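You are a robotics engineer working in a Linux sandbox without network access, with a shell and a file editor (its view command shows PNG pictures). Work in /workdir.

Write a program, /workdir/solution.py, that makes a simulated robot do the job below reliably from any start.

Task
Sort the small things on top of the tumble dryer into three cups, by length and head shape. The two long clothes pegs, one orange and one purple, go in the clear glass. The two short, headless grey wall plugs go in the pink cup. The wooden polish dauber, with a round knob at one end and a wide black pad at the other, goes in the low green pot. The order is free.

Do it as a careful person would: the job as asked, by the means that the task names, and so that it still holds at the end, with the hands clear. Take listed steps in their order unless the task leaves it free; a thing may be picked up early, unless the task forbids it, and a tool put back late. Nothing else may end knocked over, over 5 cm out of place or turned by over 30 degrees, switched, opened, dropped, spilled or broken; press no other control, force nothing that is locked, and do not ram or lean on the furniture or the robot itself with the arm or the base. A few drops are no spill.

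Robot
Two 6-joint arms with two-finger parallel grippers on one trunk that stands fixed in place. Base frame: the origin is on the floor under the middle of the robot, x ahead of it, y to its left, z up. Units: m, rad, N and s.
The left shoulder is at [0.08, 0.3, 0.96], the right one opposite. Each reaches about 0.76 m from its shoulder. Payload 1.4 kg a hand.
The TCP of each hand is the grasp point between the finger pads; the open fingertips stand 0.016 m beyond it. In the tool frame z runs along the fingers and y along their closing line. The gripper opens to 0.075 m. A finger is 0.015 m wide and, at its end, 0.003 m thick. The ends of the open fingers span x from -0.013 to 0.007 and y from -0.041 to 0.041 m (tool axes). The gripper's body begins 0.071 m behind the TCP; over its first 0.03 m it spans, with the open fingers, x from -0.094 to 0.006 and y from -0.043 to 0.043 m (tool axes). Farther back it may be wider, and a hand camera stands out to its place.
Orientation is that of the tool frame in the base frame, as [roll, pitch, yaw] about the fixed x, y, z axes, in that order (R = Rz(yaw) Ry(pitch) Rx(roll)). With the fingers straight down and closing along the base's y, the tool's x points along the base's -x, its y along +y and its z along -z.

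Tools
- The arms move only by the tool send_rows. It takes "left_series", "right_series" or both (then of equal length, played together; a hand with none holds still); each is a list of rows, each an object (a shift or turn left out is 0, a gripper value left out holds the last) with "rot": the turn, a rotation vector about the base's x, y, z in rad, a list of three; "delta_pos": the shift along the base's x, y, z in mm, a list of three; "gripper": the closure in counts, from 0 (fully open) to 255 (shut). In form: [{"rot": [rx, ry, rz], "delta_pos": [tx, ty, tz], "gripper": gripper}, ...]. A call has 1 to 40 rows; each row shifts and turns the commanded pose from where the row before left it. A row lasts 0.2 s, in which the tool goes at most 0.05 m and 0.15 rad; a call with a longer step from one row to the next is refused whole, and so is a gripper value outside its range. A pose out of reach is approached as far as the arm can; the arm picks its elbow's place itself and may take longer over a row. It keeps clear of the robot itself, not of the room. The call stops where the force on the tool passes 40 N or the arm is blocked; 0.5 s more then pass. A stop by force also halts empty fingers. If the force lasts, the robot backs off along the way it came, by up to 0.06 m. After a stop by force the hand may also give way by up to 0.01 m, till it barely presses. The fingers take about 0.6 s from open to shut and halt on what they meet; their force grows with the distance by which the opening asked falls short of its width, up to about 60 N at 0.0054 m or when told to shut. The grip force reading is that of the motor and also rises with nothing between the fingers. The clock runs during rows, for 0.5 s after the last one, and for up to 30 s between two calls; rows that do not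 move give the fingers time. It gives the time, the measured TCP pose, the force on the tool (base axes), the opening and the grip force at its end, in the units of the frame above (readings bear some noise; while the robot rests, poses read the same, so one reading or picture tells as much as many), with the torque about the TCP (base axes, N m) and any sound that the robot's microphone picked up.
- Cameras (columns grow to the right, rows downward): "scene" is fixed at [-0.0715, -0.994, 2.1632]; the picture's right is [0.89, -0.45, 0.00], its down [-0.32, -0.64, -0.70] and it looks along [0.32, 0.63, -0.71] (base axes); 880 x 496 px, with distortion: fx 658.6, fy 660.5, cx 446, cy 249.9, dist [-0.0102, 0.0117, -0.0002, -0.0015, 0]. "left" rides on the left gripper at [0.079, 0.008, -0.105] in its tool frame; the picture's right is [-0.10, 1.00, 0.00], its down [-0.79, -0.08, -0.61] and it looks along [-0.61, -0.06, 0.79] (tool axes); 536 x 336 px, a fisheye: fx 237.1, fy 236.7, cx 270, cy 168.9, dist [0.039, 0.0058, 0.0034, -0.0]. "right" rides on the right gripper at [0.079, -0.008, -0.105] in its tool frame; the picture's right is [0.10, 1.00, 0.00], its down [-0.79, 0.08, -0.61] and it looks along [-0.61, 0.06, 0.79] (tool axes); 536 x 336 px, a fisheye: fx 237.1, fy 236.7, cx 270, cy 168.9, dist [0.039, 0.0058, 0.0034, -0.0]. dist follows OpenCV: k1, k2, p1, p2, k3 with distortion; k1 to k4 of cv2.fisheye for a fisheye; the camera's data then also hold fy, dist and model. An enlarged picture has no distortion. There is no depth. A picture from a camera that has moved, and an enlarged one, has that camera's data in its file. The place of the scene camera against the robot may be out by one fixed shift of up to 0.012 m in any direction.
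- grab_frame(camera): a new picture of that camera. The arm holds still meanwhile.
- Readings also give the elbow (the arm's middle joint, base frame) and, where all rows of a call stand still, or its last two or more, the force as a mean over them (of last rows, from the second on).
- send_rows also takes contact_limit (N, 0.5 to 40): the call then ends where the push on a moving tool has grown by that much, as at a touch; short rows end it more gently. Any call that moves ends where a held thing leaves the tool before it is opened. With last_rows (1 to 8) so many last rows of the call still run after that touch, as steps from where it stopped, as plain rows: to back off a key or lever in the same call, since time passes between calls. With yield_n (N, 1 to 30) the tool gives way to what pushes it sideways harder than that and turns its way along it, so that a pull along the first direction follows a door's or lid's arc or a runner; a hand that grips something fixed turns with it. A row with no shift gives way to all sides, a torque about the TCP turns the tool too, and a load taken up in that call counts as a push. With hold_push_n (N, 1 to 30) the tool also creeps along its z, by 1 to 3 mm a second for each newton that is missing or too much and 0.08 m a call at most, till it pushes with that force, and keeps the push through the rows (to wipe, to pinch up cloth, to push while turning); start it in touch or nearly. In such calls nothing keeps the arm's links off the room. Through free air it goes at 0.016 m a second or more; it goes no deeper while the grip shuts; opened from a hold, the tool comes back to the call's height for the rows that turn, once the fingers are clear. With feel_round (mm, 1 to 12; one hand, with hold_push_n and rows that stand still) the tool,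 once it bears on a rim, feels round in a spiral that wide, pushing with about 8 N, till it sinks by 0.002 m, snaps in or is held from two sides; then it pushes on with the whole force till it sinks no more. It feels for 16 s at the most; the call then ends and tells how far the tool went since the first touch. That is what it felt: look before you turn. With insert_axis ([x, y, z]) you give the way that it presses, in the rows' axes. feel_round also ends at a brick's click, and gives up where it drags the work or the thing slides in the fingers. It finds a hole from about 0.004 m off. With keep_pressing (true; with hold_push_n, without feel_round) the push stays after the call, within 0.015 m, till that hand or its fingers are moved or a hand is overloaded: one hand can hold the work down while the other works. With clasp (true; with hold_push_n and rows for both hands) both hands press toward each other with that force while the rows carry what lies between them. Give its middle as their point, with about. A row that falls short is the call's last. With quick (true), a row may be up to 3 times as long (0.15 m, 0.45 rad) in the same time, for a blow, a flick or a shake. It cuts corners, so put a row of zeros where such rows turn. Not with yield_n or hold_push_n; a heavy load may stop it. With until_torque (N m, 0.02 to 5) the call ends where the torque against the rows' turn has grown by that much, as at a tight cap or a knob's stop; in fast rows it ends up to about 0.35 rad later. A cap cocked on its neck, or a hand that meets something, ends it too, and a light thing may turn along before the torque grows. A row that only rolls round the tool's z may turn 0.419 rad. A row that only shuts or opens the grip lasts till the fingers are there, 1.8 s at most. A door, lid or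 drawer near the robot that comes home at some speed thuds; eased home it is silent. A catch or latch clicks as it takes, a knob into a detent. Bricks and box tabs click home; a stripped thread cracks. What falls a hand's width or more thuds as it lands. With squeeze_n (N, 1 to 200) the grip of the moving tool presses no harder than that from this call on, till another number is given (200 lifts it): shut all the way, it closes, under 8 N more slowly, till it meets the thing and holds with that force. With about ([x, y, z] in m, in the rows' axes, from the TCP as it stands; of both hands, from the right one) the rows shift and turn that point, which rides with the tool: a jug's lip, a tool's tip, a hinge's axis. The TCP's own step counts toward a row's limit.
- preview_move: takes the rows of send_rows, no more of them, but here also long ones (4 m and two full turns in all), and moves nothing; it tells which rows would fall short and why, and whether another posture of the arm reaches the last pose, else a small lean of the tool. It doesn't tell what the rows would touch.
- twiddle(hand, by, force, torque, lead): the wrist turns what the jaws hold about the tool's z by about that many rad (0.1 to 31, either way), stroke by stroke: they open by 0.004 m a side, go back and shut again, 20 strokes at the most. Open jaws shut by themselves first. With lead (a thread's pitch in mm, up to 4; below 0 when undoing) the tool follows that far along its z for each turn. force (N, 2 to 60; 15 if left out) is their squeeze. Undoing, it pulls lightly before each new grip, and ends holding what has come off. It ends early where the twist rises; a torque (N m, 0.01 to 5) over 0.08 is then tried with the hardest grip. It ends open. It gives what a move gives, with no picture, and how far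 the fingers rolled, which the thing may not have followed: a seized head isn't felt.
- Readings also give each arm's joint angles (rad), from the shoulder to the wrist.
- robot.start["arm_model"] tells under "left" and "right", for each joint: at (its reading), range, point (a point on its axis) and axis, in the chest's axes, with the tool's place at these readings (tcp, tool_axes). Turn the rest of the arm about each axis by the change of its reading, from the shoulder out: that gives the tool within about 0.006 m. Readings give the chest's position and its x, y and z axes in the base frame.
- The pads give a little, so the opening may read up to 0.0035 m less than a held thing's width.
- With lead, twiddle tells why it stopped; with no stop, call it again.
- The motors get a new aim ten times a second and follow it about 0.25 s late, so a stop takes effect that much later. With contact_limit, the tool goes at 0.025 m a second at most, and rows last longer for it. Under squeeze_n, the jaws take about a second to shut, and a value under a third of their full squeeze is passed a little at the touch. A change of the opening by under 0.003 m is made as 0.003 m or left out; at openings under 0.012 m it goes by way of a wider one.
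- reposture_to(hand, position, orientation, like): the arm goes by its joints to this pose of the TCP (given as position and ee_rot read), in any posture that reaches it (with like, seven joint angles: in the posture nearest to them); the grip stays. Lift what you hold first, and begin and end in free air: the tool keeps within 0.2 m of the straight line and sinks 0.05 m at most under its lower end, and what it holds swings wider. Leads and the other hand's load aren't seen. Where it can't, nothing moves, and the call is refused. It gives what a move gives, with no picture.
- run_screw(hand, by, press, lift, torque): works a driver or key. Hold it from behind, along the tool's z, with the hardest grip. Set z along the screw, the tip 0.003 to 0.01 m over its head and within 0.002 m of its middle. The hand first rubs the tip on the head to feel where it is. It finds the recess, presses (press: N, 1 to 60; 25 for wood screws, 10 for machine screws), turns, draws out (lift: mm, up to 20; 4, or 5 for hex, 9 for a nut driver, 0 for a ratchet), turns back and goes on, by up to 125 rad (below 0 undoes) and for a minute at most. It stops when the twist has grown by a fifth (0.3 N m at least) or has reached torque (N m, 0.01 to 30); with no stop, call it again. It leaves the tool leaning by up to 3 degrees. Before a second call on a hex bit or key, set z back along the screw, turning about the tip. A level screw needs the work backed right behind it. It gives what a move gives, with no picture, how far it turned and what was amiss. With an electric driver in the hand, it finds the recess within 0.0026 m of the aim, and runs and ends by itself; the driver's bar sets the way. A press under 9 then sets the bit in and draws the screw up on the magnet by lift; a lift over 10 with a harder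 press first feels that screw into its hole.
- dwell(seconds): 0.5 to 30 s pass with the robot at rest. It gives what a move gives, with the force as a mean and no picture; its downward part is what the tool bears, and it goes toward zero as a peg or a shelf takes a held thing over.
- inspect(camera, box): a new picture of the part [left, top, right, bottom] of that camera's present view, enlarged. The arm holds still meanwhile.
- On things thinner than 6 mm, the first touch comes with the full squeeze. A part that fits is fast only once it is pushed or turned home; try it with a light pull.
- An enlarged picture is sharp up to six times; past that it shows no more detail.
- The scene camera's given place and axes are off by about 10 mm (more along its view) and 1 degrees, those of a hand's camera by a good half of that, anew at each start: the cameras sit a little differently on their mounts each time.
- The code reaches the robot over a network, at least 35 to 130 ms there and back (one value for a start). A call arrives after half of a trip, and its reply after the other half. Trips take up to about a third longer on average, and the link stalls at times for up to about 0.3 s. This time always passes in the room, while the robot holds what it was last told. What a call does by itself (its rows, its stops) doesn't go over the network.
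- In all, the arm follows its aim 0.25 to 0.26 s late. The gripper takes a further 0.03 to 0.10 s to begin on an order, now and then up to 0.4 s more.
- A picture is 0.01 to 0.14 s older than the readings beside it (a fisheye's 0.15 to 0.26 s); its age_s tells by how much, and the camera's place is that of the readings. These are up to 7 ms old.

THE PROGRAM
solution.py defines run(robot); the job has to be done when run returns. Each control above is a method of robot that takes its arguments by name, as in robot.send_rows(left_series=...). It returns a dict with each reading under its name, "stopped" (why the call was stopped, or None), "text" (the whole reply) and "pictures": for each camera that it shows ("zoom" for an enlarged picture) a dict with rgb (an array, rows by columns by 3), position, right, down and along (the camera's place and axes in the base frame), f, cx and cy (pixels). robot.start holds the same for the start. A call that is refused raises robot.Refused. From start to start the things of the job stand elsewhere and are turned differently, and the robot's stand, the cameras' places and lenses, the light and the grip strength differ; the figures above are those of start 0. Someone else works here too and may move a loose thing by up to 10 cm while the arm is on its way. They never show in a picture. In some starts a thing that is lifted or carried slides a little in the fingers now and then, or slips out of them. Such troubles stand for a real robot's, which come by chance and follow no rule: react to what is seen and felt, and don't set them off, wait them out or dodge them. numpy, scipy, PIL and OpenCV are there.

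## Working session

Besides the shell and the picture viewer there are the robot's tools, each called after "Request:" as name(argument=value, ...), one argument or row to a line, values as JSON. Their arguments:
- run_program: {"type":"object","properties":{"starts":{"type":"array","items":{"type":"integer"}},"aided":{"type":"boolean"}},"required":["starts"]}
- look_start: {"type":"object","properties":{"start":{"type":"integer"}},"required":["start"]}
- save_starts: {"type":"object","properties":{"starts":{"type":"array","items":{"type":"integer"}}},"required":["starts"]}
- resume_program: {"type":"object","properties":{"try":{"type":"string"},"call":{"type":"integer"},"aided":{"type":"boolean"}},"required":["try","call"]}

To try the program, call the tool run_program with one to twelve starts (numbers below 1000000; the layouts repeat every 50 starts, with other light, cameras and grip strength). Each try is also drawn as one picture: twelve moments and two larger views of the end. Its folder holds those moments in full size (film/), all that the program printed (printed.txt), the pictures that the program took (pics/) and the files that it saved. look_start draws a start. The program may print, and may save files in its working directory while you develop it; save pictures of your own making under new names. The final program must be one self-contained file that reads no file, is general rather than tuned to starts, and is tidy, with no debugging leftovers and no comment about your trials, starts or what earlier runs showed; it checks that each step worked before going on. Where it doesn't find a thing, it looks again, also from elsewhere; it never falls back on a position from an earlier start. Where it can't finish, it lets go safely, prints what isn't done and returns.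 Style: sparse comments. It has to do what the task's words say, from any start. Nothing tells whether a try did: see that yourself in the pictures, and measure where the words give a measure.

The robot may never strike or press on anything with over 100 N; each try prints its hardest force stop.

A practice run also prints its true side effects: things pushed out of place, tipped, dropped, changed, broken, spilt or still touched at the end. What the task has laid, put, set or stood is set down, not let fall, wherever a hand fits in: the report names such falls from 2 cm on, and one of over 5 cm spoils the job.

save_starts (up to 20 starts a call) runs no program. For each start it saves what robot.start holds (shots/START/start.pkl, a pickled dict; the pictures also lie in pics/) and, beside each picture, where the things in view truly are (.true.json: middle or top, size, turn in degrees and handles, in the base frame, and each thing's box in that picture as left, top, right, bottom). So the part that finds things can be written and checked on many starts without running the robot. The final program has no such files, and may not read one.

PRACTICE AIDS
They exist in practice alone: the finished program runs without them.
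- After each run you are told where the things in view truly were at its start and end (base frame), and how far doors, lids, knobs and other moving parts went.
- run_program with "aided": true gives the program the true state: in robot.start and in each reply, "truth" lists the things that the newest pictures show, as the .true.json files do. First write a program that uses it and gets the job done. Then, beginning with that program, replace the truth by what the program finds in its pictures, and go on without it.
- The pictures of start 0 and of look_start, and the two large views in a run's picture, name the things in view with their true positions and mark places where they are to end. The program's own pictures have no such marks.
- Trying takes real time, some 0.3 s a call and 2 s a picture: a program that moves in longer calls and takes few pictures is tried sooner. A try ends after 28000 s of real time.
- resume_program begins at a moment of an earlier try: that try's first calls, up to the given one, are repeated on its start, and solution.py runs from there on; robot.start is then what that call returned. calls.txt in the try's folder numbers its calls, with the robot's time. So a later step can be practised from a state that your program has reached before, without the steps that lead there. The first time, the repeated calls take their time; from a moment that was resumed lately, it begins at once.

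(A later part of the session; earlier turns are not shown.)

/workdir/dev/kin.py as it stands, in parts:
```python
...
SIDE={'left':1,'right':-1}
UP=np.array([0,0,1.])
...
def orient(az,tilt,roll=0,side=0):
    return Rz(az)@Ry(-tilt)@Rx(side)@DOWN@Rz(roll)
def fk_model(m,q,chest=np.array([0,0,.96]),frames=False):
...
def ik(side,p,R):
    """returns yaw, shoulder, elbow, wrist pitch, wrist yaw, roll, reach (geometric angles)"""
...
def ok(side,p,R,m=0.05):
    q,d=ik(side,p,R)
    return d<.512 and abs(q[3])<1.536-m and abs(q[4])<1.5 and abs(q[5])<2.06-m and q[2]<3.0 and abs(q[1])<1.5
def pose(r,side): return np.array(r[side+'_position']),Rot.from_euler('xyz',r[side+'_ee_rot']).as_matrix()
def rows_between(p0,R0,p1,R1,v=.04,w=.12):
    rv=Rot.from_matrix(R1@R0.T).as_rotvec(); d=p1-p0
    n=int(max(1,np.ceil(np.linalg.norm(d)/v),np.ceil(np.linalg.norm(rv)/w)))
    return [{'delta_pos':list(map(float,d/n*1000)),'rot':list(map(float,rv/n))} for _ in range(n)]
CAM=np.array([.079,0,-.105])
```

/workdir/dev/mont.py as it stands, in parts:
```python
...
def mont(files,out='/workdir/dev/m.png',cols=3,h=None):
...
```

View /workdir/dev/m.png

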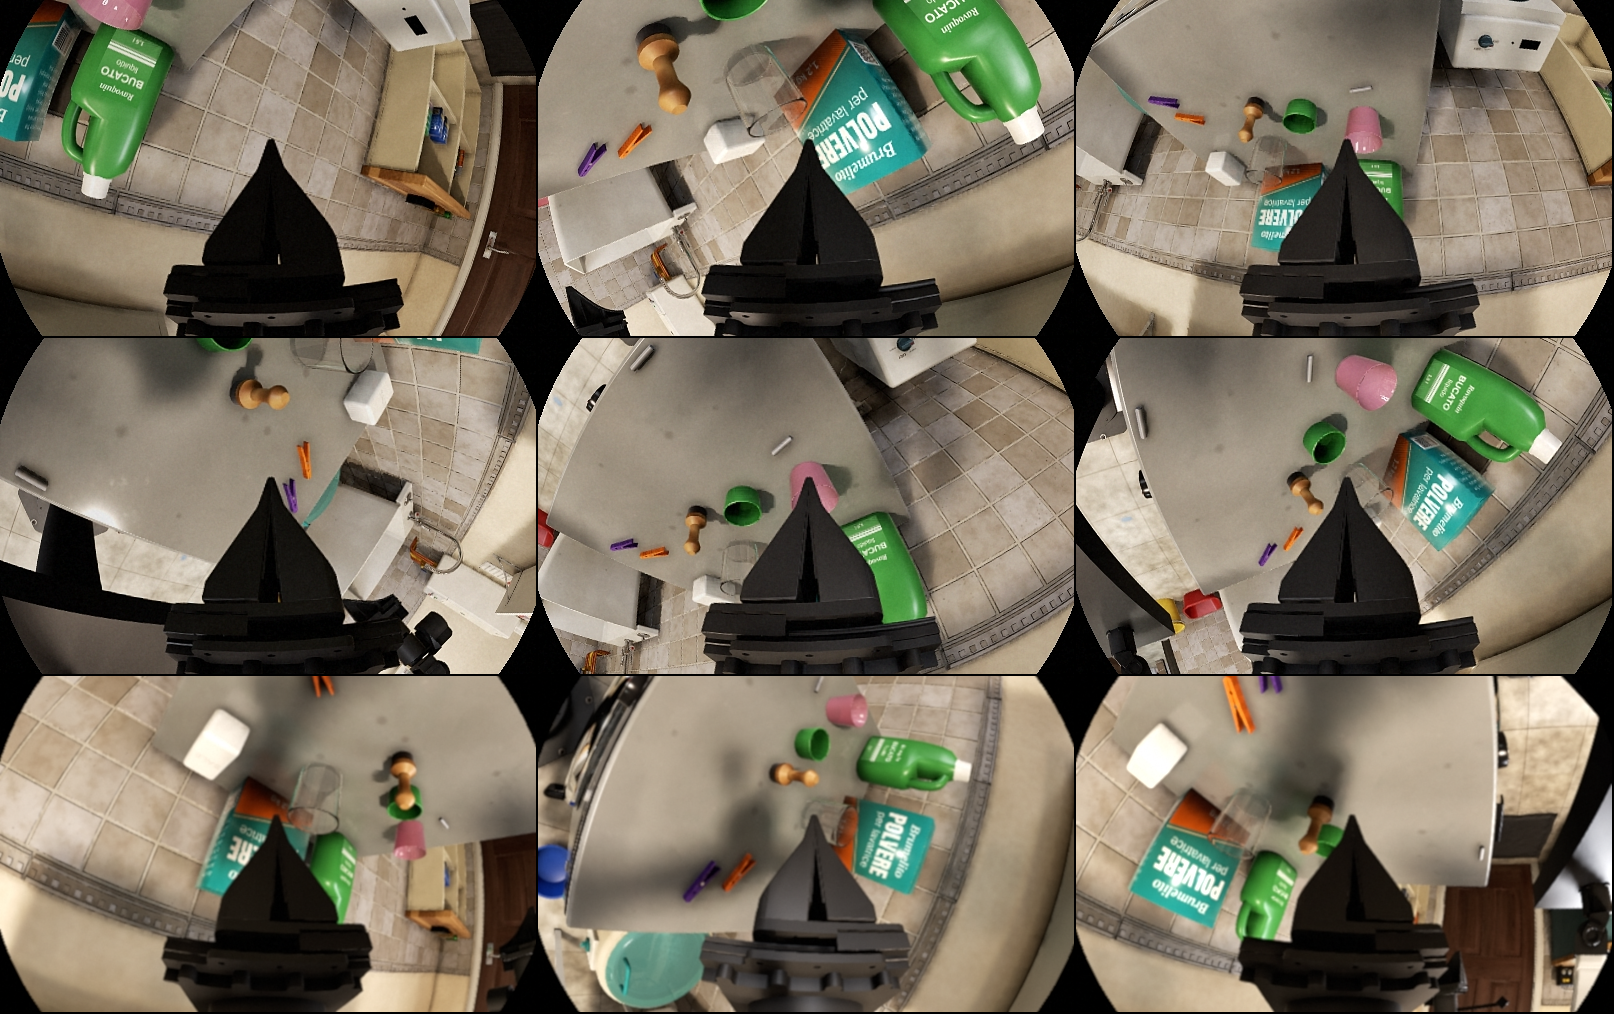

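```bash
cd /workdir; cat > dev/cam.py <<'E'
import numpy as np, cv2
def camR(p): 
    M=np.array([p['right'],p['down'],p['along']],float).T
    u,_,v=np.linalg.svd(M); return u@v
def rays(p,uv):
    uv=np.asarray(uv,float).reshape(-1,2)
    x=(uv[:,0]-p['cx'])/p['f']; y=(uv[:,1]-p['cy'])/p.get('fy',p['f'])
    if p.get('model')=='fisheye':
        rd=np.hypot(x,y)+1e-12; k=p['dist']; t=rd.copy()
        for _ in range(12): t=rd/(1+k[0]*t**2+k[1]*t**4+k[2]*t**6+k[3]*t**8)
        return np.c_[x/rd*np.sin(t),y/rd*np.sin(t),np.cos(t)]
    if p.get('model')=='radial':
        q=cv2.undistortPoints(np.c_[x,y][:,None],np.eye(3),np.array(p['dist']))[:,0]; x,y=q.T
    d=np.c_[x,y,np.ones_like(x)]; return d/np.linalg.norm(d,axis=1)[:,None]
def proj(p,d):
    d=np.asarray(d,float).reshape(-1,3)
    if p.get('model')=='fisheye':
        r=np.hypot(d[:,0],d[:,1])+1e-12; t=np.arctan2(r,d[:,2]); k=p['dist']
        s=t*(1+k[0]*t**2+k[1]*t**4+k[2]*t**6+k[3]*t**8)/r; x,y=d[:,0]*s,d[:,1]*s
    else:
        x,y=d[:,0]/d[:,2],d[:,1]/d[:,2]
    return np.c_[x*p['f']+p['cx'],y*p.get('fy',p['f'])+p['cy']]
E
cat > dev/sfm.py <<'E'
import sys,pickle,cv2,numpy as np,time
sys.path.insert(0,'/workdir/dev')
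from kin import *; from cam import *
import scipy.sparse as sp, scipy.sparse.linalg as spl
run=sys.argv[1]
st,log=pickle.load(open(f'/workdir/runs/{run}/log.pkl','rb'))
sift=cv2.SIFT_create(contrastThreshold=0.015)
F=[]
for s in SIDE:
    G=np.array([l[2]['rgb'].mean(2) for l in log if l[0]==s])
    med=np.median(G,0); m=(med>60).astype(np.uint8)
    m=cv2.erode(m,np.ones((13,13),np.uint8))
    for l in log:
        if l[0]!=s: continue
        g=cv2.cvtColor(l[2]['rgb'],cv2.COLOR_RGB2GRAY)
        k,d=sift.detectAndCompute(g,m)
        d=np.sqrt(d/d.sum(1,keepdims=True))
        F.append((rays(l[2],np.array([a.pt for a in k])-.25),d))
n=len(log); C0=np.array([l[2]['position'] for l in log]); R0=np.array([camR(l[2]) for l in log])
print(np.median([len(f[0]) for f in F]))
par={}
def find(a):
    while par.setdefault(a,a)!=a: par[a]=par[par[a]]; a=par[a]
    return a
npair=0
for i in range(n):
    for j in range(i+1,n):
        if R0[i][:,2]@R0[j][:,2]<.5: continue
        S=F[i][1]@F[j][1].T; b=S.argmax(1); top=np.sort(np.partition(S,-2,axis=1)[:,-2:],axis=1)
        dd=np.sqrt(np.maximum(2-2*top,0)); good=(dd[:,1]<.75*dd[:,0])&(S.argmax(0)[b]==np.arange(len(b)))
        a=np.nonzero(good)[0]; b=b[a]
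        u=F[i][0][a]; v=F[j][0][b]
        k=(u[:,2]>.25)&(v[:,2]>.25); a,b,u,v=a[k],b[k],u[k],v[k]
        if len(a)<20: continue
        E,inl=cv2.findEssentialMat(u[:,:2]/u[:,2:],v[:,:2]/v[:,2:],np.eye(3),cv2.USAC_ACCURATE,.999,.004)
        if E is None or inl.sum()<18: continue
        r1,r2,t=cv2.decomposeEssentialMat(E[:3]); Rp=R0[j].T@R0[i]
        if min(Rot.from_matrix(r@Rp.T).magnitude() for r in(r1,r2))>.25: continue
        npair+=1
        for x,y in zip(a[inl.ravel()>0],b[inl.ravel()>0]): par[find((i,x))]=find((j,y))
tr={}
for k in list(par): tr.setdefault(find(k),[]).append(k)
tr=[t for t in tr.values() if len(t)>=3 and len({i for i,_ in t})==len(t)]
print(npair,len(tr))
ci=np.array([i for t in tr for i,_ in t]); pi=np.array([k for k,t in enumerate(tr) for _ in t]); ob=np.array([F[i][0][x] for t in tr for i,x in t])
e1=np.cross(ob,[0,1,0.01]); e1/=np.linalg.norm(e1,axis=1)[:,None]; Bs=np.stack([e1,np.cross(ob,e1)],1)
C=C0.copy(); R=R0.copy(); m=len(tr)
d=np.einsum('nij,nj->ni',R[ci],ob); X=np.zeros((m,3)); np.add.at(X,pi,C[ci]+.5*d); X/=np.bincount(pi)[:,None]
def skew(v):
    z=np.zeros(len(v)); return np.array([[z,-v[:,2],v[:,1]],[v[:,2],z,-v[:,0]],[-v[:,1],v[:,0],z]]).transpose(2,0,1)
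for it,sc in enumerate([.1]*8+[.03]*6+[.01]*6+[.003]*14):
    D=X[pi]-C[ci]; L=np.linalg.norm(D,axis=1); U=D/L[:,None]
    BR=np.einsum('nab,ncb->nac',Bs,R[ci]); res=np.einsum('nac,nc->na',BR,U)
    JX=np.einsum('nac,ncd->nad',BR,np.eye(3)-U[:,:,None]*U[:,None])/L[:,None,None]
    JR=np.einsum('nac,ncd->nad',BR,skew(U))
    e=np.linalg.norm(res,axis=1); w=1/np.sqrt(1+(e/sc)**2)/max(sc/2,.002)*(np.einsum('nij,nj,ni->n',R[ci],ob,U)>0)
    N=len(ci); rows=np.repeat(np.arange(2*N),9)
    cols=np.repeat(np.c_[ci[:,None]*6+np.arange(6),6*n+pi[:,None]*3+np.arange(3)],2,axis=0).ravel()
    J=sp.csr_matrix(((np.concatenate([-JX,JR,JX],2)*w[:,None,None]).ravel(),(rows,cols)),shape=(2*N,6*n+3*m))
    pw=np.tile([1/.01**2]*3+[1/.08**2]*3,n); pr=np.c_[C-C0,Rot.from_matrix(R@R0.transpose(0,2,1)).as_rotvec()].ravel()
    dep=np.zeros(m); np.add.at(dep,pi,L); dep/=np.bincount(pi)
    H=J.T@J+sp.diags(np.r_[pw,np.repeat(1/(.15*dep)**2,3)]); g=J.T@(res*w[:,None]).ravel()+np.r_[pw*pr,np.zeros(3*m)]
    H=H.tocsr(); Hpp=H[6*n:,6*n:].tobsr((3,3)); Hi=sp.bsr_matrix((np.linalg.inv(Hpp.data),Hpp.indices,Hpp.indptr)); Hcp=H[:6*n,6*n:]
    dc=-np.linalg.solve((H[:6*n,:6*n]-Hcp@Hi@Hcp.T).toarray(),g[:6*n]-Hcp@(Hi@g[6*n:])); dp=-Hi@(g[6*n:]+Hcp.T@dc)
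    dc=dc.reshape(-1,6); C+=dc[:,:3]; R=Rot.from_rotvec(dc[:,3:]).as_matrix()@R; X+=dp.reshape(-1,3)
print('median err px',np.median(e)*237,'inl',(e<.005).mean())
cnt=np.bincount(ci,weights=e<.005,minlength=n)
pickle.dump((C,R,X,cnt),open(f'/workdir/runs/{run}/sfm.pkl','wb'))
if len(sys.argv)>2:
  for i,l in enumerate(log):
    Rt=pose(l[1],l[0])[1]
    print(l[0][0],int(cnt[i]),np.round((C[i]-C0[i])*1000,1),np.round(np.degrees(Rt.T@Rot.from_matrix(R[i]@R0[i].T).as_rotvec()),1),np.round(np.delete(l[1][l[0]+'_joint angles'],2),2))
E
time python dev/sfm.py 004_start8 v | head -45; python dev/sfm.py 004_start1
```

```text
969.0
1630 3679
median err px 0.27645392137083935 inl 0.8981348637015782
l 318 [-0.3 -2.9  4.6] [ 1.2 -0.1  0.2] [-0.05 -0.05  2.06  0.19  1.78  0.65]
l 310 [-1.  -3.   3.6] [ 1.2 -0.2  0.2] [-0.05 -0.05  2.05  0.22  1.78  0.65]
l 268 [-2.6 -0.8  0.2] [ 0.8 -0.8  0.1] [ 0.26  0.12  1.78  0.56  1.44 -0.07]
l 322 [ 1.2  1.3 -3.9] [ 1.1 -0.8  0.7] [ 0.54  0.38  1.45  0.35  1.78 -0.41]
l 279 [-1.2 -1.1 -2.9] [ 1.1 -0.3  0.8] [ 0.53  0.23  1.76  0.2   1.67 -0.  ]
l 315 [-3.5 -5.5  2. ] [ 0.9 -0.6  0.1] [ 0.26 -0.04  1.55  1.16  1.57  0.2 ]
l 306 [-3.8 -5.8  2.3] [ 1.  -0.6  0.1] [ 0.26 -0.04  1.49  1.21  1.56  0.21]
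l 184 [-1.4  0.5 -1.9] [ 1.  -1.4  0.3] [ 0.27  0.11  1.79  0.5   1.84 -0.5 ]
l 350 [-0.6  2.1 -4.7] [ 0.9 -0.8  0.1] [ 0.67  0.48  1.29  0.86  1.85 -0.61]
l 182 [ 3.6  1.3 -6.1] [ 0.6 -1.4  0.3] [ 0.74  0.08  1.74  0.59  1.65 -1.48]
l 296 [-3.2 -4.8  3. ] [ 1.3 -0.7 -0.4] [0.09 0.13 1.59 1.23 1.69 0.21]
l 321 [-3.3 -4.7  2.8] [ 1.3 -0.8 -0.5] [0.09 0.13 1.54 1.28 1.69 0.21]
l 339 [-4.  -1.6  1.1] [ 0.9 -1.1 -0.6] [ 0.22  0.47  0.97  1.44  1.67 -0.3 ]
l 310 [-3.1 -3.9 -0.3] [ 0.4 -0.1  0.1] [0.58 0.12 1.48 0.96 1.45 0.3 ]
l 283 [-2.3  0.5 -1.2] [ 0.4 -1.6 -0. ] [ 0.28  0.2   1.47  1.01  1.52 -1.09]
l 415 [-1.   0.7 -2.6] [ 0.7 -1.3  0.2] [ 0.45 -0.01  1.62  0.84  1.71 -0.88]
l 403 [-0.9  0.4 -2.7] [ 0.7 -1.4  0.2] [ 0.45 -0.01  1.59  0.87  1.71 -0.88]
l 167 [ 0.3 -3.7  4.7] [0.3 0.5 0.5] [0.29 0.56 1.21 0.56 1.68 1.24]
l 241 [-2.3 -2.7  0. ] [ 0.7 -0.2  0.4] [ 0.5  -0.08  1.97  0.46  1.63  0.37]
l 224 [-5.3 -1.7  0.5] [ 1.2 -1.5 -0.6] [ 0.11  0.36  1.39  1.31  1.79 -0.36]
l 278 [-1.7 -0.1  1. ] [ 0.8 -0.9  0. ] [ 0.2   0.62  0.74  1.13  1.44 -0.35]
l 261 [-1.2 -0.5  0.7] [ 0.8 -1.   0.1] [ 0.2   0.65  0.64  1.19  1.44 -0.35]
l 318 [-2.7 -2.  -4.2] [0.8 0.1 0.1] [0.85 0.35 1.35 1.06 1.88 0.16]
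l 55 [1.4 3.9 0.8] [ 0.1 -1.7  0.2] [ 0.07  0.39  1.36  0.59  1.35 -1.48]
l 341 [-2.3 -6.   3.6] [ 1.1 -0.3  0.1] [ 0.16 -0.08  1.68  1.05  1.68  0.46]
l 272 [-0.8  2.6 -1. ] [ 0.8 -0.7  0.3] [ 0.28  0.47  1.42  0.36  1.31 -0.44]
l 296 [-0.3  2.  -1.1] [ 0.8 -0.8  0.3] [ 0.28  0.47  1.38  0.39  1.31 -0.44]
l 160 [-0.2 -4.4 10. ] [1.2 0.1 0.1] [-0.22  0.53  1.04  1.01  1.22  0.97]
l 397 [-3.  -2.9 -1.8] [ 0.8 -0.3 -0. ] [0.64 0.31 1.25 1.14 1.62 0.03]
l 335 [-2.3 -1.4 -1.2] [ 1.  -0.4  0.5] [ 0.42  0.32  1.52  0.37  1.25 -0.2 ]
l 183 [-1.  -1.7  4.3] [-0.4  0.1  0.5] [ 0.5  -0.15  2.36 -0.01  1.31  1.57]
l 181 [-0.9 -2.   4.1] [-0.4  0.1  0.5] [ 0.51 -0.17  2.34  0.03  1.32  1.57]
l 311 [-1.1  0.3 -1.4] [ 0.9 -0.6  0.3] [ 0.39  0.62  1.06  0.69  1.3  -0.28]
l 185 [ 0.5 -4.1  7.8] [0.9 0.2 0.1] [-0.05  0.55  1.12  0.94  1.52  0.95]
l 237 [-1.6 -3.4  6.3] [ 0.7 -0.3 -0.2] [0.21 0.13 1.64 0.93 1.24 0.65]
l 269 [-1.1 -2.   0.7] [ 1.1 -0.3  0.5] [ 0.28 -0.05  2.01  0.22  1.81  0.36]
l 300 [-1.2 -2.2  0.9] [ 1.1 -0.2  0.5] [ 0.28 -0.06  1.99  0.25  1.81  0.36]
l 328 [ 0.8  1.3 -4. ] [ 0.9 -0.7  0.6] [ 0.61  0.16  1.8   0.25  1.74 -0.41]
l 323 [-3.6 -3.6  2.6] [ 1.  -1.1 -0.4] [ 0.15  0.46  1.16  1.4   1.49 -0.08]
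l 328 [-3.6 -1.6 -2.7] [ 0.9 -0.5 -0.3] [ 0.68  0.43  1.14  1.27  1.62 -0.25]
r 269 [ 8.7 -6.4 -5.3] [ 1.2 -1.8  1.5] [-0.34 -0.09  2.    0.65  1.28  1.37]
r 291 [ 8.8 -5.5 -6.5] [ 1.1 -1.8  1.4] [-0.34 -0.09  1.97  0.69  1.28  1.37]
886.0
1183 3279
median err px 0.2801966288372069 inl 0.9024465144845941
real	0m20.678s
user	0m34.418s
sys	0m1.249s
```

```bash
cd /workdir; cat > dev/fit.py <<'E'
import sys,pickle,numpy as np
sys.path.insert(0,'/workdir/dev')
from kin import *; from cam import *
from scipy.optimize import least_squares
np.set_printoptions(linewidth=200,suppress=True,precision=2)
def prep(st,l):
    s=l[0]; q=np.array(l[1][s+'_joint angles']); p,R,fr=fk_model(st['arm_model'][s],q,frames=True)
    p,R=pose(l[1],s)
    P=[f[0] for f in fr]; A=[f[1] for f in fr]
    ms=[(1,1.47,(P[1]+P[2])/2),(2,.98,(P[2]+P[3])/2),(3,.47,(P[3]+P[4])/2),(4,.4,P[5]),(5,.7,p+R@[-.044,0,-.09])]
    tau=np.array([sum(np.cross(c-P[j],[0,0,-9.81*m])@A[j] for k,m,c in ms if k>=j) for j in range(6)])
    c=l[2]['position']
    J=np.array([np.r_[np.cross(A[j],c-P[j]),A[j]] for j in range(6)]).T
    return J,tau,R,np.delete(q,2),p
for run in sys.argv[1:]:
    st,log=pickle.load(open(f'/workdir/runs/{run}/log.pkl','rb'))
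    C,R,X,cnt=pickle.load(open(f'/workdir/runs/{run}/sfm.pkl','rb'))
    C0=np.array([l[2]['position'] for l in log]); R0=np.array([camR(l[2]) for l in log])
    Y=np.c_[C-C0,Rot.from_matrix(R@R0.transpose(0,2,1)).as_rotvec()]
    P=[prep(st,l) for l in log]
    for name in ('mount','off','off+flex','off+flex+lash','off+flex+lash+gain'):
        rows=[]
        for i,l in enumerate(log):
            J,tau,Rt,q,p=P[i]; k=l[0]=='right'
            M=np.zeros((6,6)); M[:3,:3]=Rt; M[3:,3:]=Rt
            cols=[M]
            if 'off' in name: cols.append(J)
            if 'flex' in name: cols.append(J*tau*.3)
            if 'lash' in name: cols.append(J*np.tanh(tau/.05)*.3)
            if 'gain' in name: cols.append(J*(q-[0,.3,1.5,.8,1.57,0])*.5)
            B=np.hstack(cols); c=C0[i]-[.45,0,.85]
            G=np.zeros((6,7)); G[:3,:3]=np.eye(3); G[3:,3:6]=np.eye(3); G[:3,3:6]=np.cross(np.eye(3),c).T; G[:3,6]=c
            rows.append(np.hstack([G,B*(1-k),B*k]))
        A=np.array(rows); W=np.array([1/.0005]*3+[1/.001]*3); g=cnt>100
        Aw=(A*W[:,None])[g].reshape(-1,A.shape[2]); yw=(Y*W)[g].ravel(); nb=(A.shape[2]-7)//2
        pr=np.r_[[1/.1]*7,np.tile(np.r_[[1/.005]*3,[1/.01]*3,[1/.02]*(nb-6)],2)]
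        x=np.linalg.solve(Aw.T@Aw+np.diag(pr**2),Aw.T@yw); r=(Y-A@x)[g]
        print(run,name,'rms mm',r[:,:3].std(0)*1000,'deg',np.degrees(r[:,3:].std(0)),'gauge',x[:3]*1000,np.degrees(x[3:6]),x[6]*100)
        if name in('off+flex','off+flex+lash+gain'):
          for k in (0,1):
            v=x[7+k*nb:7+(k+1)*nb]; print('    mount',v[:3]*1000,np.degrees(v[3:6]),*np.degrees(v[6:]).reshape(-1,6))
E
python dev/fit.py 004_start8 004_start1
```

```text
004_start8 mount rms mm [2.22 2.66 3.17] deg [0.47 0.45 0.47] gauge [ 1.69 -4.52 -3.13] [-0.42  0.13 -0.65] 0.34180304219257246
004_start8 off rms mm [0.46 0.79 0.6 ] deg [0.11 0.11 0.15] gauge [5.5  4.29 1.79] [ 0.96 -0.77  0.43] 0.3372781330217985
004_start8 off+flex rms mm [0.48 0.78 0.55] deg [0.06 0.05 0.12] gauge [6.08 4.25 2.32] [ 0.95 -0.87  0.42] 0.29880407047150287
    mount [ 3.22 -2.93  0.88] [-0.05 -0.63  0.13] [-0.3  -0.01 -0.16 -0.12 -2.32  0.08] [0.   0.1  0.2  0.83 3.43 0.04]
    mount [-3.17  4.64 -1.82] [-0.32 -0.54  0.03] [ 0.33 -0.19 -0.17  1.29  2.75  1.07] [ 0.    0.13  0.22  0.8   4.32 -0.02]
004_start8 off+flex+lash rms mm [0.47 0.78 0.55] deg [0.06 0.05 0.12] gauge [6.02 4.28 2.43] [ 0.95 -0.87  0.42] 0.288613297058171
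004_start8 off+flex+lash+gain rms mm [0.45 0.75 0.52] deg [0.05 0.05 0.11] gauge [5.94 4.26 2.59] [ 0.95 -0.92  0.42] 0.48683282841477926
    mount [ 3.   -2.99  0.89] [-0.06 -0.66  0.11] [-0.22  0.16 -0.32 -0.12 -2.32  0.08] [ 0.    0.06  0.33  0.57  0.46 -0.  ] [ 0.    0.05 -0.1  -0.03  0.28 -0.06] [-0.4  -0.17 -0.31 -0.16 -0.3  -0.06]
    mount [-3.42  4.79 -1.89] [-0.34 -0.57  0.06] [ 0.42 -0.58  0.43  1.22  2.77  1.08] [ 0.    0.34 -0.1   0.33  0.95 -0.  ] [ 0.   -0.17  0.13  0.37  0.43 -0.08] [-0.5  -1.28 -0.26 -0.42 -0.19 -0.07]
004_start1 mount rms mm [2.68 1.76 3.34] deg [0.91 0.59 0.6 ] gauge [ 0.21  4.83 -2.95] [0.17 0.63 0.42] -1.8036116043929025
004_start1 off rms mm [0.5  0.75 0.79] deg [0.15 0.17 0.13] gauge [17.52 10.17  5.87] [ 0.56 -2.62  0.65] -1.574019633171984
004_start1 off+flex rms mm [0.56 0.72 0.68] deg [0.11 0.13 0.12] gauge [18.36 10.36  6.41] [ 0.55 -2.71  0.66] -1.6198113654839
    mount [-4.66 -0.54  0.35] [ 0.24 -0.37 -0.03] [ 0.58  0.19 -1.03  2.88  0.5   0.38] [ 0.    0.15  0.45  0.43  3.61 -0.19]
    mount [  1.33  -3.21 -10.49] [ 0.1  -0.14 -0.46] [-0.32  0.49  1.39  3.77  0.04 -1.92] [ 0.    0.12 -0.85  1.36  3.95  0.07]
004_start1 off+flex+lash rms mm [0.56 0.73 0.67] deg [0.11 0.12 0.12] gauge [18.3  10.38  6.5 ] [ 0.55 -2.7   0.66] -1.629381893721613
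004_start1 off+flex+lash+gain rms mm [0.59 0.71 0.64] deg [0.1  0.12 0.1 ] gauge [18.2  10.01  6.74] [ 0.56 -2.74  0.62] -1.4714905445057012
    mount [-4.74 -0.56  0.37] [ 0.22 -0.39 -0.02] [ 0.58  0.21 -1.12  2.51  0.48  0.39] [ 0.    0.16  0.59  0.6   0.2  -0.02] [ 0.    0.06 -0.34  0.76  0.19 -0.37] [-0.21 -0.28 -0.2   0.14 -0.64 -0.2 ]
    mount [  1.07  -2.9  -10.07] [ 0.07 -0.17 -0.41] [-0.19  1.9  -0.47  3.79  0.06 -1.96] [ 0.   -0.48  0.2   0.11  0.95  0.05] [ 0.    0.57 -0.14  1.14  0.56  1.03] [-0.55  2.52 -0.42 -0.59  0.2  -0.04]
```

```bash
cd /workdir; cat > solution.py <<'E'
import sys, pickle, time
sys.path.insert(0,'/workdir/dev')
from kin import *
from cam import *
def run(robot):
    log=[]; r=robot.start
    cmd={s:pose(r,s) for s in SIDE}
    sc=r['pictures']['scene']
    def go(s,p,R,g=None):
        nonlocal r
        rows=rows_between(*cmd[s],p,R)+[{}]*2
        if g is not None: rows[0]['gripper']=g; rows+=[{}]*3
        while rows:
            r=robot.send_rows(**{s+'_series':rows[:40]}); rows=rows[40:]
        cmd[s]=(p,R)
        print(ok(s,p,R),[k for k in r if 'reach' in k])
    def zs(X,w,tag):
        u,v=proj(sc,(np.array(X)-sc['position'])@camR(sc))[0]
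        z=robot.inspect(camera='scene',box=[int(max(u-w,0)),int(max(v-w*.56,0)),int(min(u+w,880)),int(min(v+w*.56,496))])['pictures']['zoom']
        log.append((tag,{k:v for k,v in r.items() if k not in('pictures','truth')},z))
    for s in SIDE:
        go(s,cmd[s][0]+[0,0,.1],cmd[s][1])
    zs([.701,.013,.892],80,'dauber'); zs([.617,-.077,.9],90,'glass'); zs([.622,.163,.88],90,'pink'); zs([.802,.177,.87],90,'pot'); zs([.52,-.015,.855],73,'peg'); zs([.523,.143,.855],73,'plug')
    s='right'
    p=np.array([.47,-.02,1.0])
    v=sc['position']-p; v/=np.linalg.norm(v)
    z=-UP+v*(v@UP); z/=np.linalg.norm(z)
    R=np.array([np.cross(v,z),v,z]).T
    go('left',np.array([.25,.5,1.0]),orient(.7,.3))
    print(ik(s,p,R))
    go(s,p,R,255); zs(p-R[:,2]*.04+R[:,0]*-.01,200,'side')
    R=np.array([-v,np.cross(z,-v),z]).T
    print(ik(s,p,R))
    go(s,p,R,255); zs(p-R[:,2]*.04,200,'back')
    go(s,p,R,0); zs(p-R[:,2]*.04,200,'backopen')
    for s in SIDE:
        log.append((s+'open',{k:v for k,v in r.items() if k not in('pictures','truth')},robot.inspect(camera=s,box=[180,90,360,200])['pictures']['zoom']))
    pickle.dump((robot.start,log),open('log.pkl','wb'))
E
python - <<'E'
import sys,pickle; sys.path.insert(0,'/workdir/dev')
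from kin import *
p=np.array([.47,-.02,1.0]); v=np.array([0.74,0.6729,1.4849])-p; v/=np.linalg.norm(v)
z=-UP+v*(v@UP); z/=np.linalg.norm(z)
for R in (np.array([np.cross(v,z),v,z]).T,np.array([-v,np.cross(z,-v),z]).T): print(ik('right',p,R),p+R@CAM)
E
```

```text
(array([0.4058215 , 0.62038893, 1.06338827, 1.02885292, 0.39987396,
       0.8656157 ]), np.float64(0.4731833082843133)) [ 0.37556827 -0.04475428  1.08795382]
(array([ 0.53122818,  0.61513881,  0.9817922 ,  1.07153579,  0.34513706,
       -0.58401043]), np.float64(0.48121179760521077)) [ 0.42515084 -0.13509624  1.04480409]
```

Request:
run_program(
  starts=[4],
)

```text
start 4: the program ran to its end; ended at 16 s after 17 calls; force stops 0; side effects: none; picture: runs/005_start4/film.png
truly, at the start (base frame, m): grey wall plug middle [0.526, 0.127, 0.854], turned -109.0 degrees; dose cup top [0.622, 0.163, 0.854], turned 118.0 degrees; grey wall plug middle [0.521, 0.159, 0.854], turned 92.0 degrees; orange clothes peg middle [0.52, -0.015, 0.855], turned -141.0 degrees; tooth glass top [0.617, -0.077, 0.862], turned 82.0 degrees; purple clothes peg middle [0.466, -0.185, 0.855], turned 83.0 degrees; polish dauber middle [0.701, 0.013, 0.892], turned 83.0 degrees; travel pot top [0.802, 0.177, 0.854], turned -94.0 degrees; purple clothes peg jaw middle [0.475, -0.188, 0.855], turned to -0.0 degrees (shut 0.0, open 20.0); tumble dryer water tank middle [0.468, 0.248, 0.768], slid to 0.0 (shut 0.0, open 0.2); tumble dryer start button middle [0.394, -0.195, 0.76], slid to -0.0 (shut 0.0, open 0.002); tumble dryer power button middle [0.394, -0.09, 0.76], slid to -0.0 (shut 0.0, open 0.002); tumble dryer program dial middle [0.386, 0.065, 0.776], turned to -0.0 degrees (shut 0.0, open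 315.0); pink dosing cup middle [0.622, 0.163, 0.88], turned 118.0 degrees; tooth glass middle [0.617, -0.077, 0.896], turned 82.0 degrees; orange clothes peg jaw middle [0.515, -0.006, 0.855], turned to -0.0 degrees (shut 0.0, open 20.0)
truly, at the end (base frame, m): grey wall plug middle [0.526, 0.127, 0.854], turned -109.0 degrees; dose cup top [0.622, 0.163, 0.854], turned 118.0 degrees; grey wall plug middle [0.521, 0.159, 0.854], turned 92.0 degrees; orange clothes peg middle [0.52, -0.015, 0.855], turned -141.0 degrees; tooth glass top [0.617, -0.077, 0.862], turned 82.0 degrees; purple clothes peg middle [0.466, -0.185, 0.855], turned 83.0 degrees; polish dauber middle [0.701, 0.013, 0.892], turned 83.0 degrees; travel pot top [0.802, 0.177, 0.854], turned -94.0 degrees; orange clothes peg jaw middle [0.515, -0.006, 0.855], turned to -0.0 degrees (shut 0.0, open 20.0); tooth glass middle [0.617, -0.077, 0.896], turned 82.0 degrees; purple clothes peg jaw middle [0.475, -0.188, 0.855], turned to -0.0 degrees (shut 0.0, open 20.0); tumble dryer program dial middle [0.386, 0.065, 0.776], turned to -0.0 degrees (shut 0.0, open 315.0); tumble dryer power button middle [0.394, -0.09, 0.76], slid to -0.0 (shut 0.0, open 0.002); pink dosing cup middle [0.622, 0.163, 0.88], turned 118.0 degrees; tumble dryer start button middle [0.394, -0.195, 0.76], slid to -0.0 (shut 0.0, open 0.002); tumble dryer water tank middle [0.468, 0.248, 0.768], slid to 0.0 (shut 0.0, open 0.2)
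truly, parts that move: purple clothes peg jaw turns from 0 (shut) to 20 (open) degrees: -0 at the start, -0 to -0 on the way, -0 at the end; tumble dryer water tank slides from 0 (shut) to 200 (open) mm: 0 at the start, 0 to 0 on the way, 0 at the end; tumble dryer start button slides from 0 (shut) to 2 (open) mm: -0 at the start, -0 to -0 on the way, -0 at the end; tumble dryer power button slides from 0 (shut) to 2 (open) mm: -0 at the start, -0 to -0 on the way, -0 at the end; tumble dryer program dial turns from 0 (shut) to 315 (open) degrees: -0 at the start, -0 to -0 on the way, -0 at the end; orange clothes peg jaw turns from 0 (shut) to 20 (open) degrees: -0 at the start, -0 to -0 on the way, -0 at the end
True []
True []
True []
(array([0.4058215 , 0.62038893, 1.06338827, 1.02885292, 0.39987396,
       0.8656157 ]), np.float64(0.4731833082843133))
True []
(array([ 0.53122818,  0.61513881,  0.9817922 ,  1.07153579,  0.34513706,
       -0.58401043]), np.float64(0.48121179760521077))
True []
True []
```

```bash
cd /workdir; cat > dev/shape.py <<'E'
import sys,pickle; sys.path.insert(0,'/workdir/dev')
from kin import *; from cam import *; from mont import mont
st,log=pickle.load(open('/workdir/runs/005_start4/log.pkl','rb'))
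D={l[0]:l for l in log}
def rect(z,O,ex,ey,xr,yr,res,grid=.01):
    xs=np.arange(xr[0],xr[1],res); ys=np.arange(yr[0],yr[1],res); X,Y=np.meshgrid(xs,ys)
    P=O+X[...,None]*ex+Y[...,None]*ey
    uv=proj(z,(P.reshape(-1,3)-z['position'])@camR(z)).reshape(*X.shape,2).astype(np.float32)
    im=cv2.remap(z['rgb'][:,:,::-1].copy(),uv[...,0],uv[...,1],cv2.INTER_CUBIC)
    im=(255*(im/255.)**.6).astype(np.uint8)
    for x in np.arange(np.ceil(xr[0]/grid),xr[1]/grid):
        for y in np.arange(np.ceil(yr[0]/grid),yr[1]/grid):
            cv2.circle(im,(int((x*grid-xr[0])/res),int((y*grid-yr[0])/res)),1 if x or y else 3,(0,0,255),-1)
    return im
if __name__=='__main__':
    out=[]
    for t,ax in (('side',0),('back',1),('backopen',1)):
        p,R=pose(D[t][1],'right')
        out.append(rect(D[t][2],p,R[:,ax],R[:,2],(-.125,.105) if ax==0 else (-.085,.105),(-.16,.04),.00035))
    mont(out,cols=3,out='/workdir/dev/m1.png')
    mont([D[t][2]['rgb'][:,140:740,::-1].copy() for t in ('dauber','glass','pink','pot','peg','plug')],cols=3)
E
python dev/shape.py
```

```text
(no output)
```

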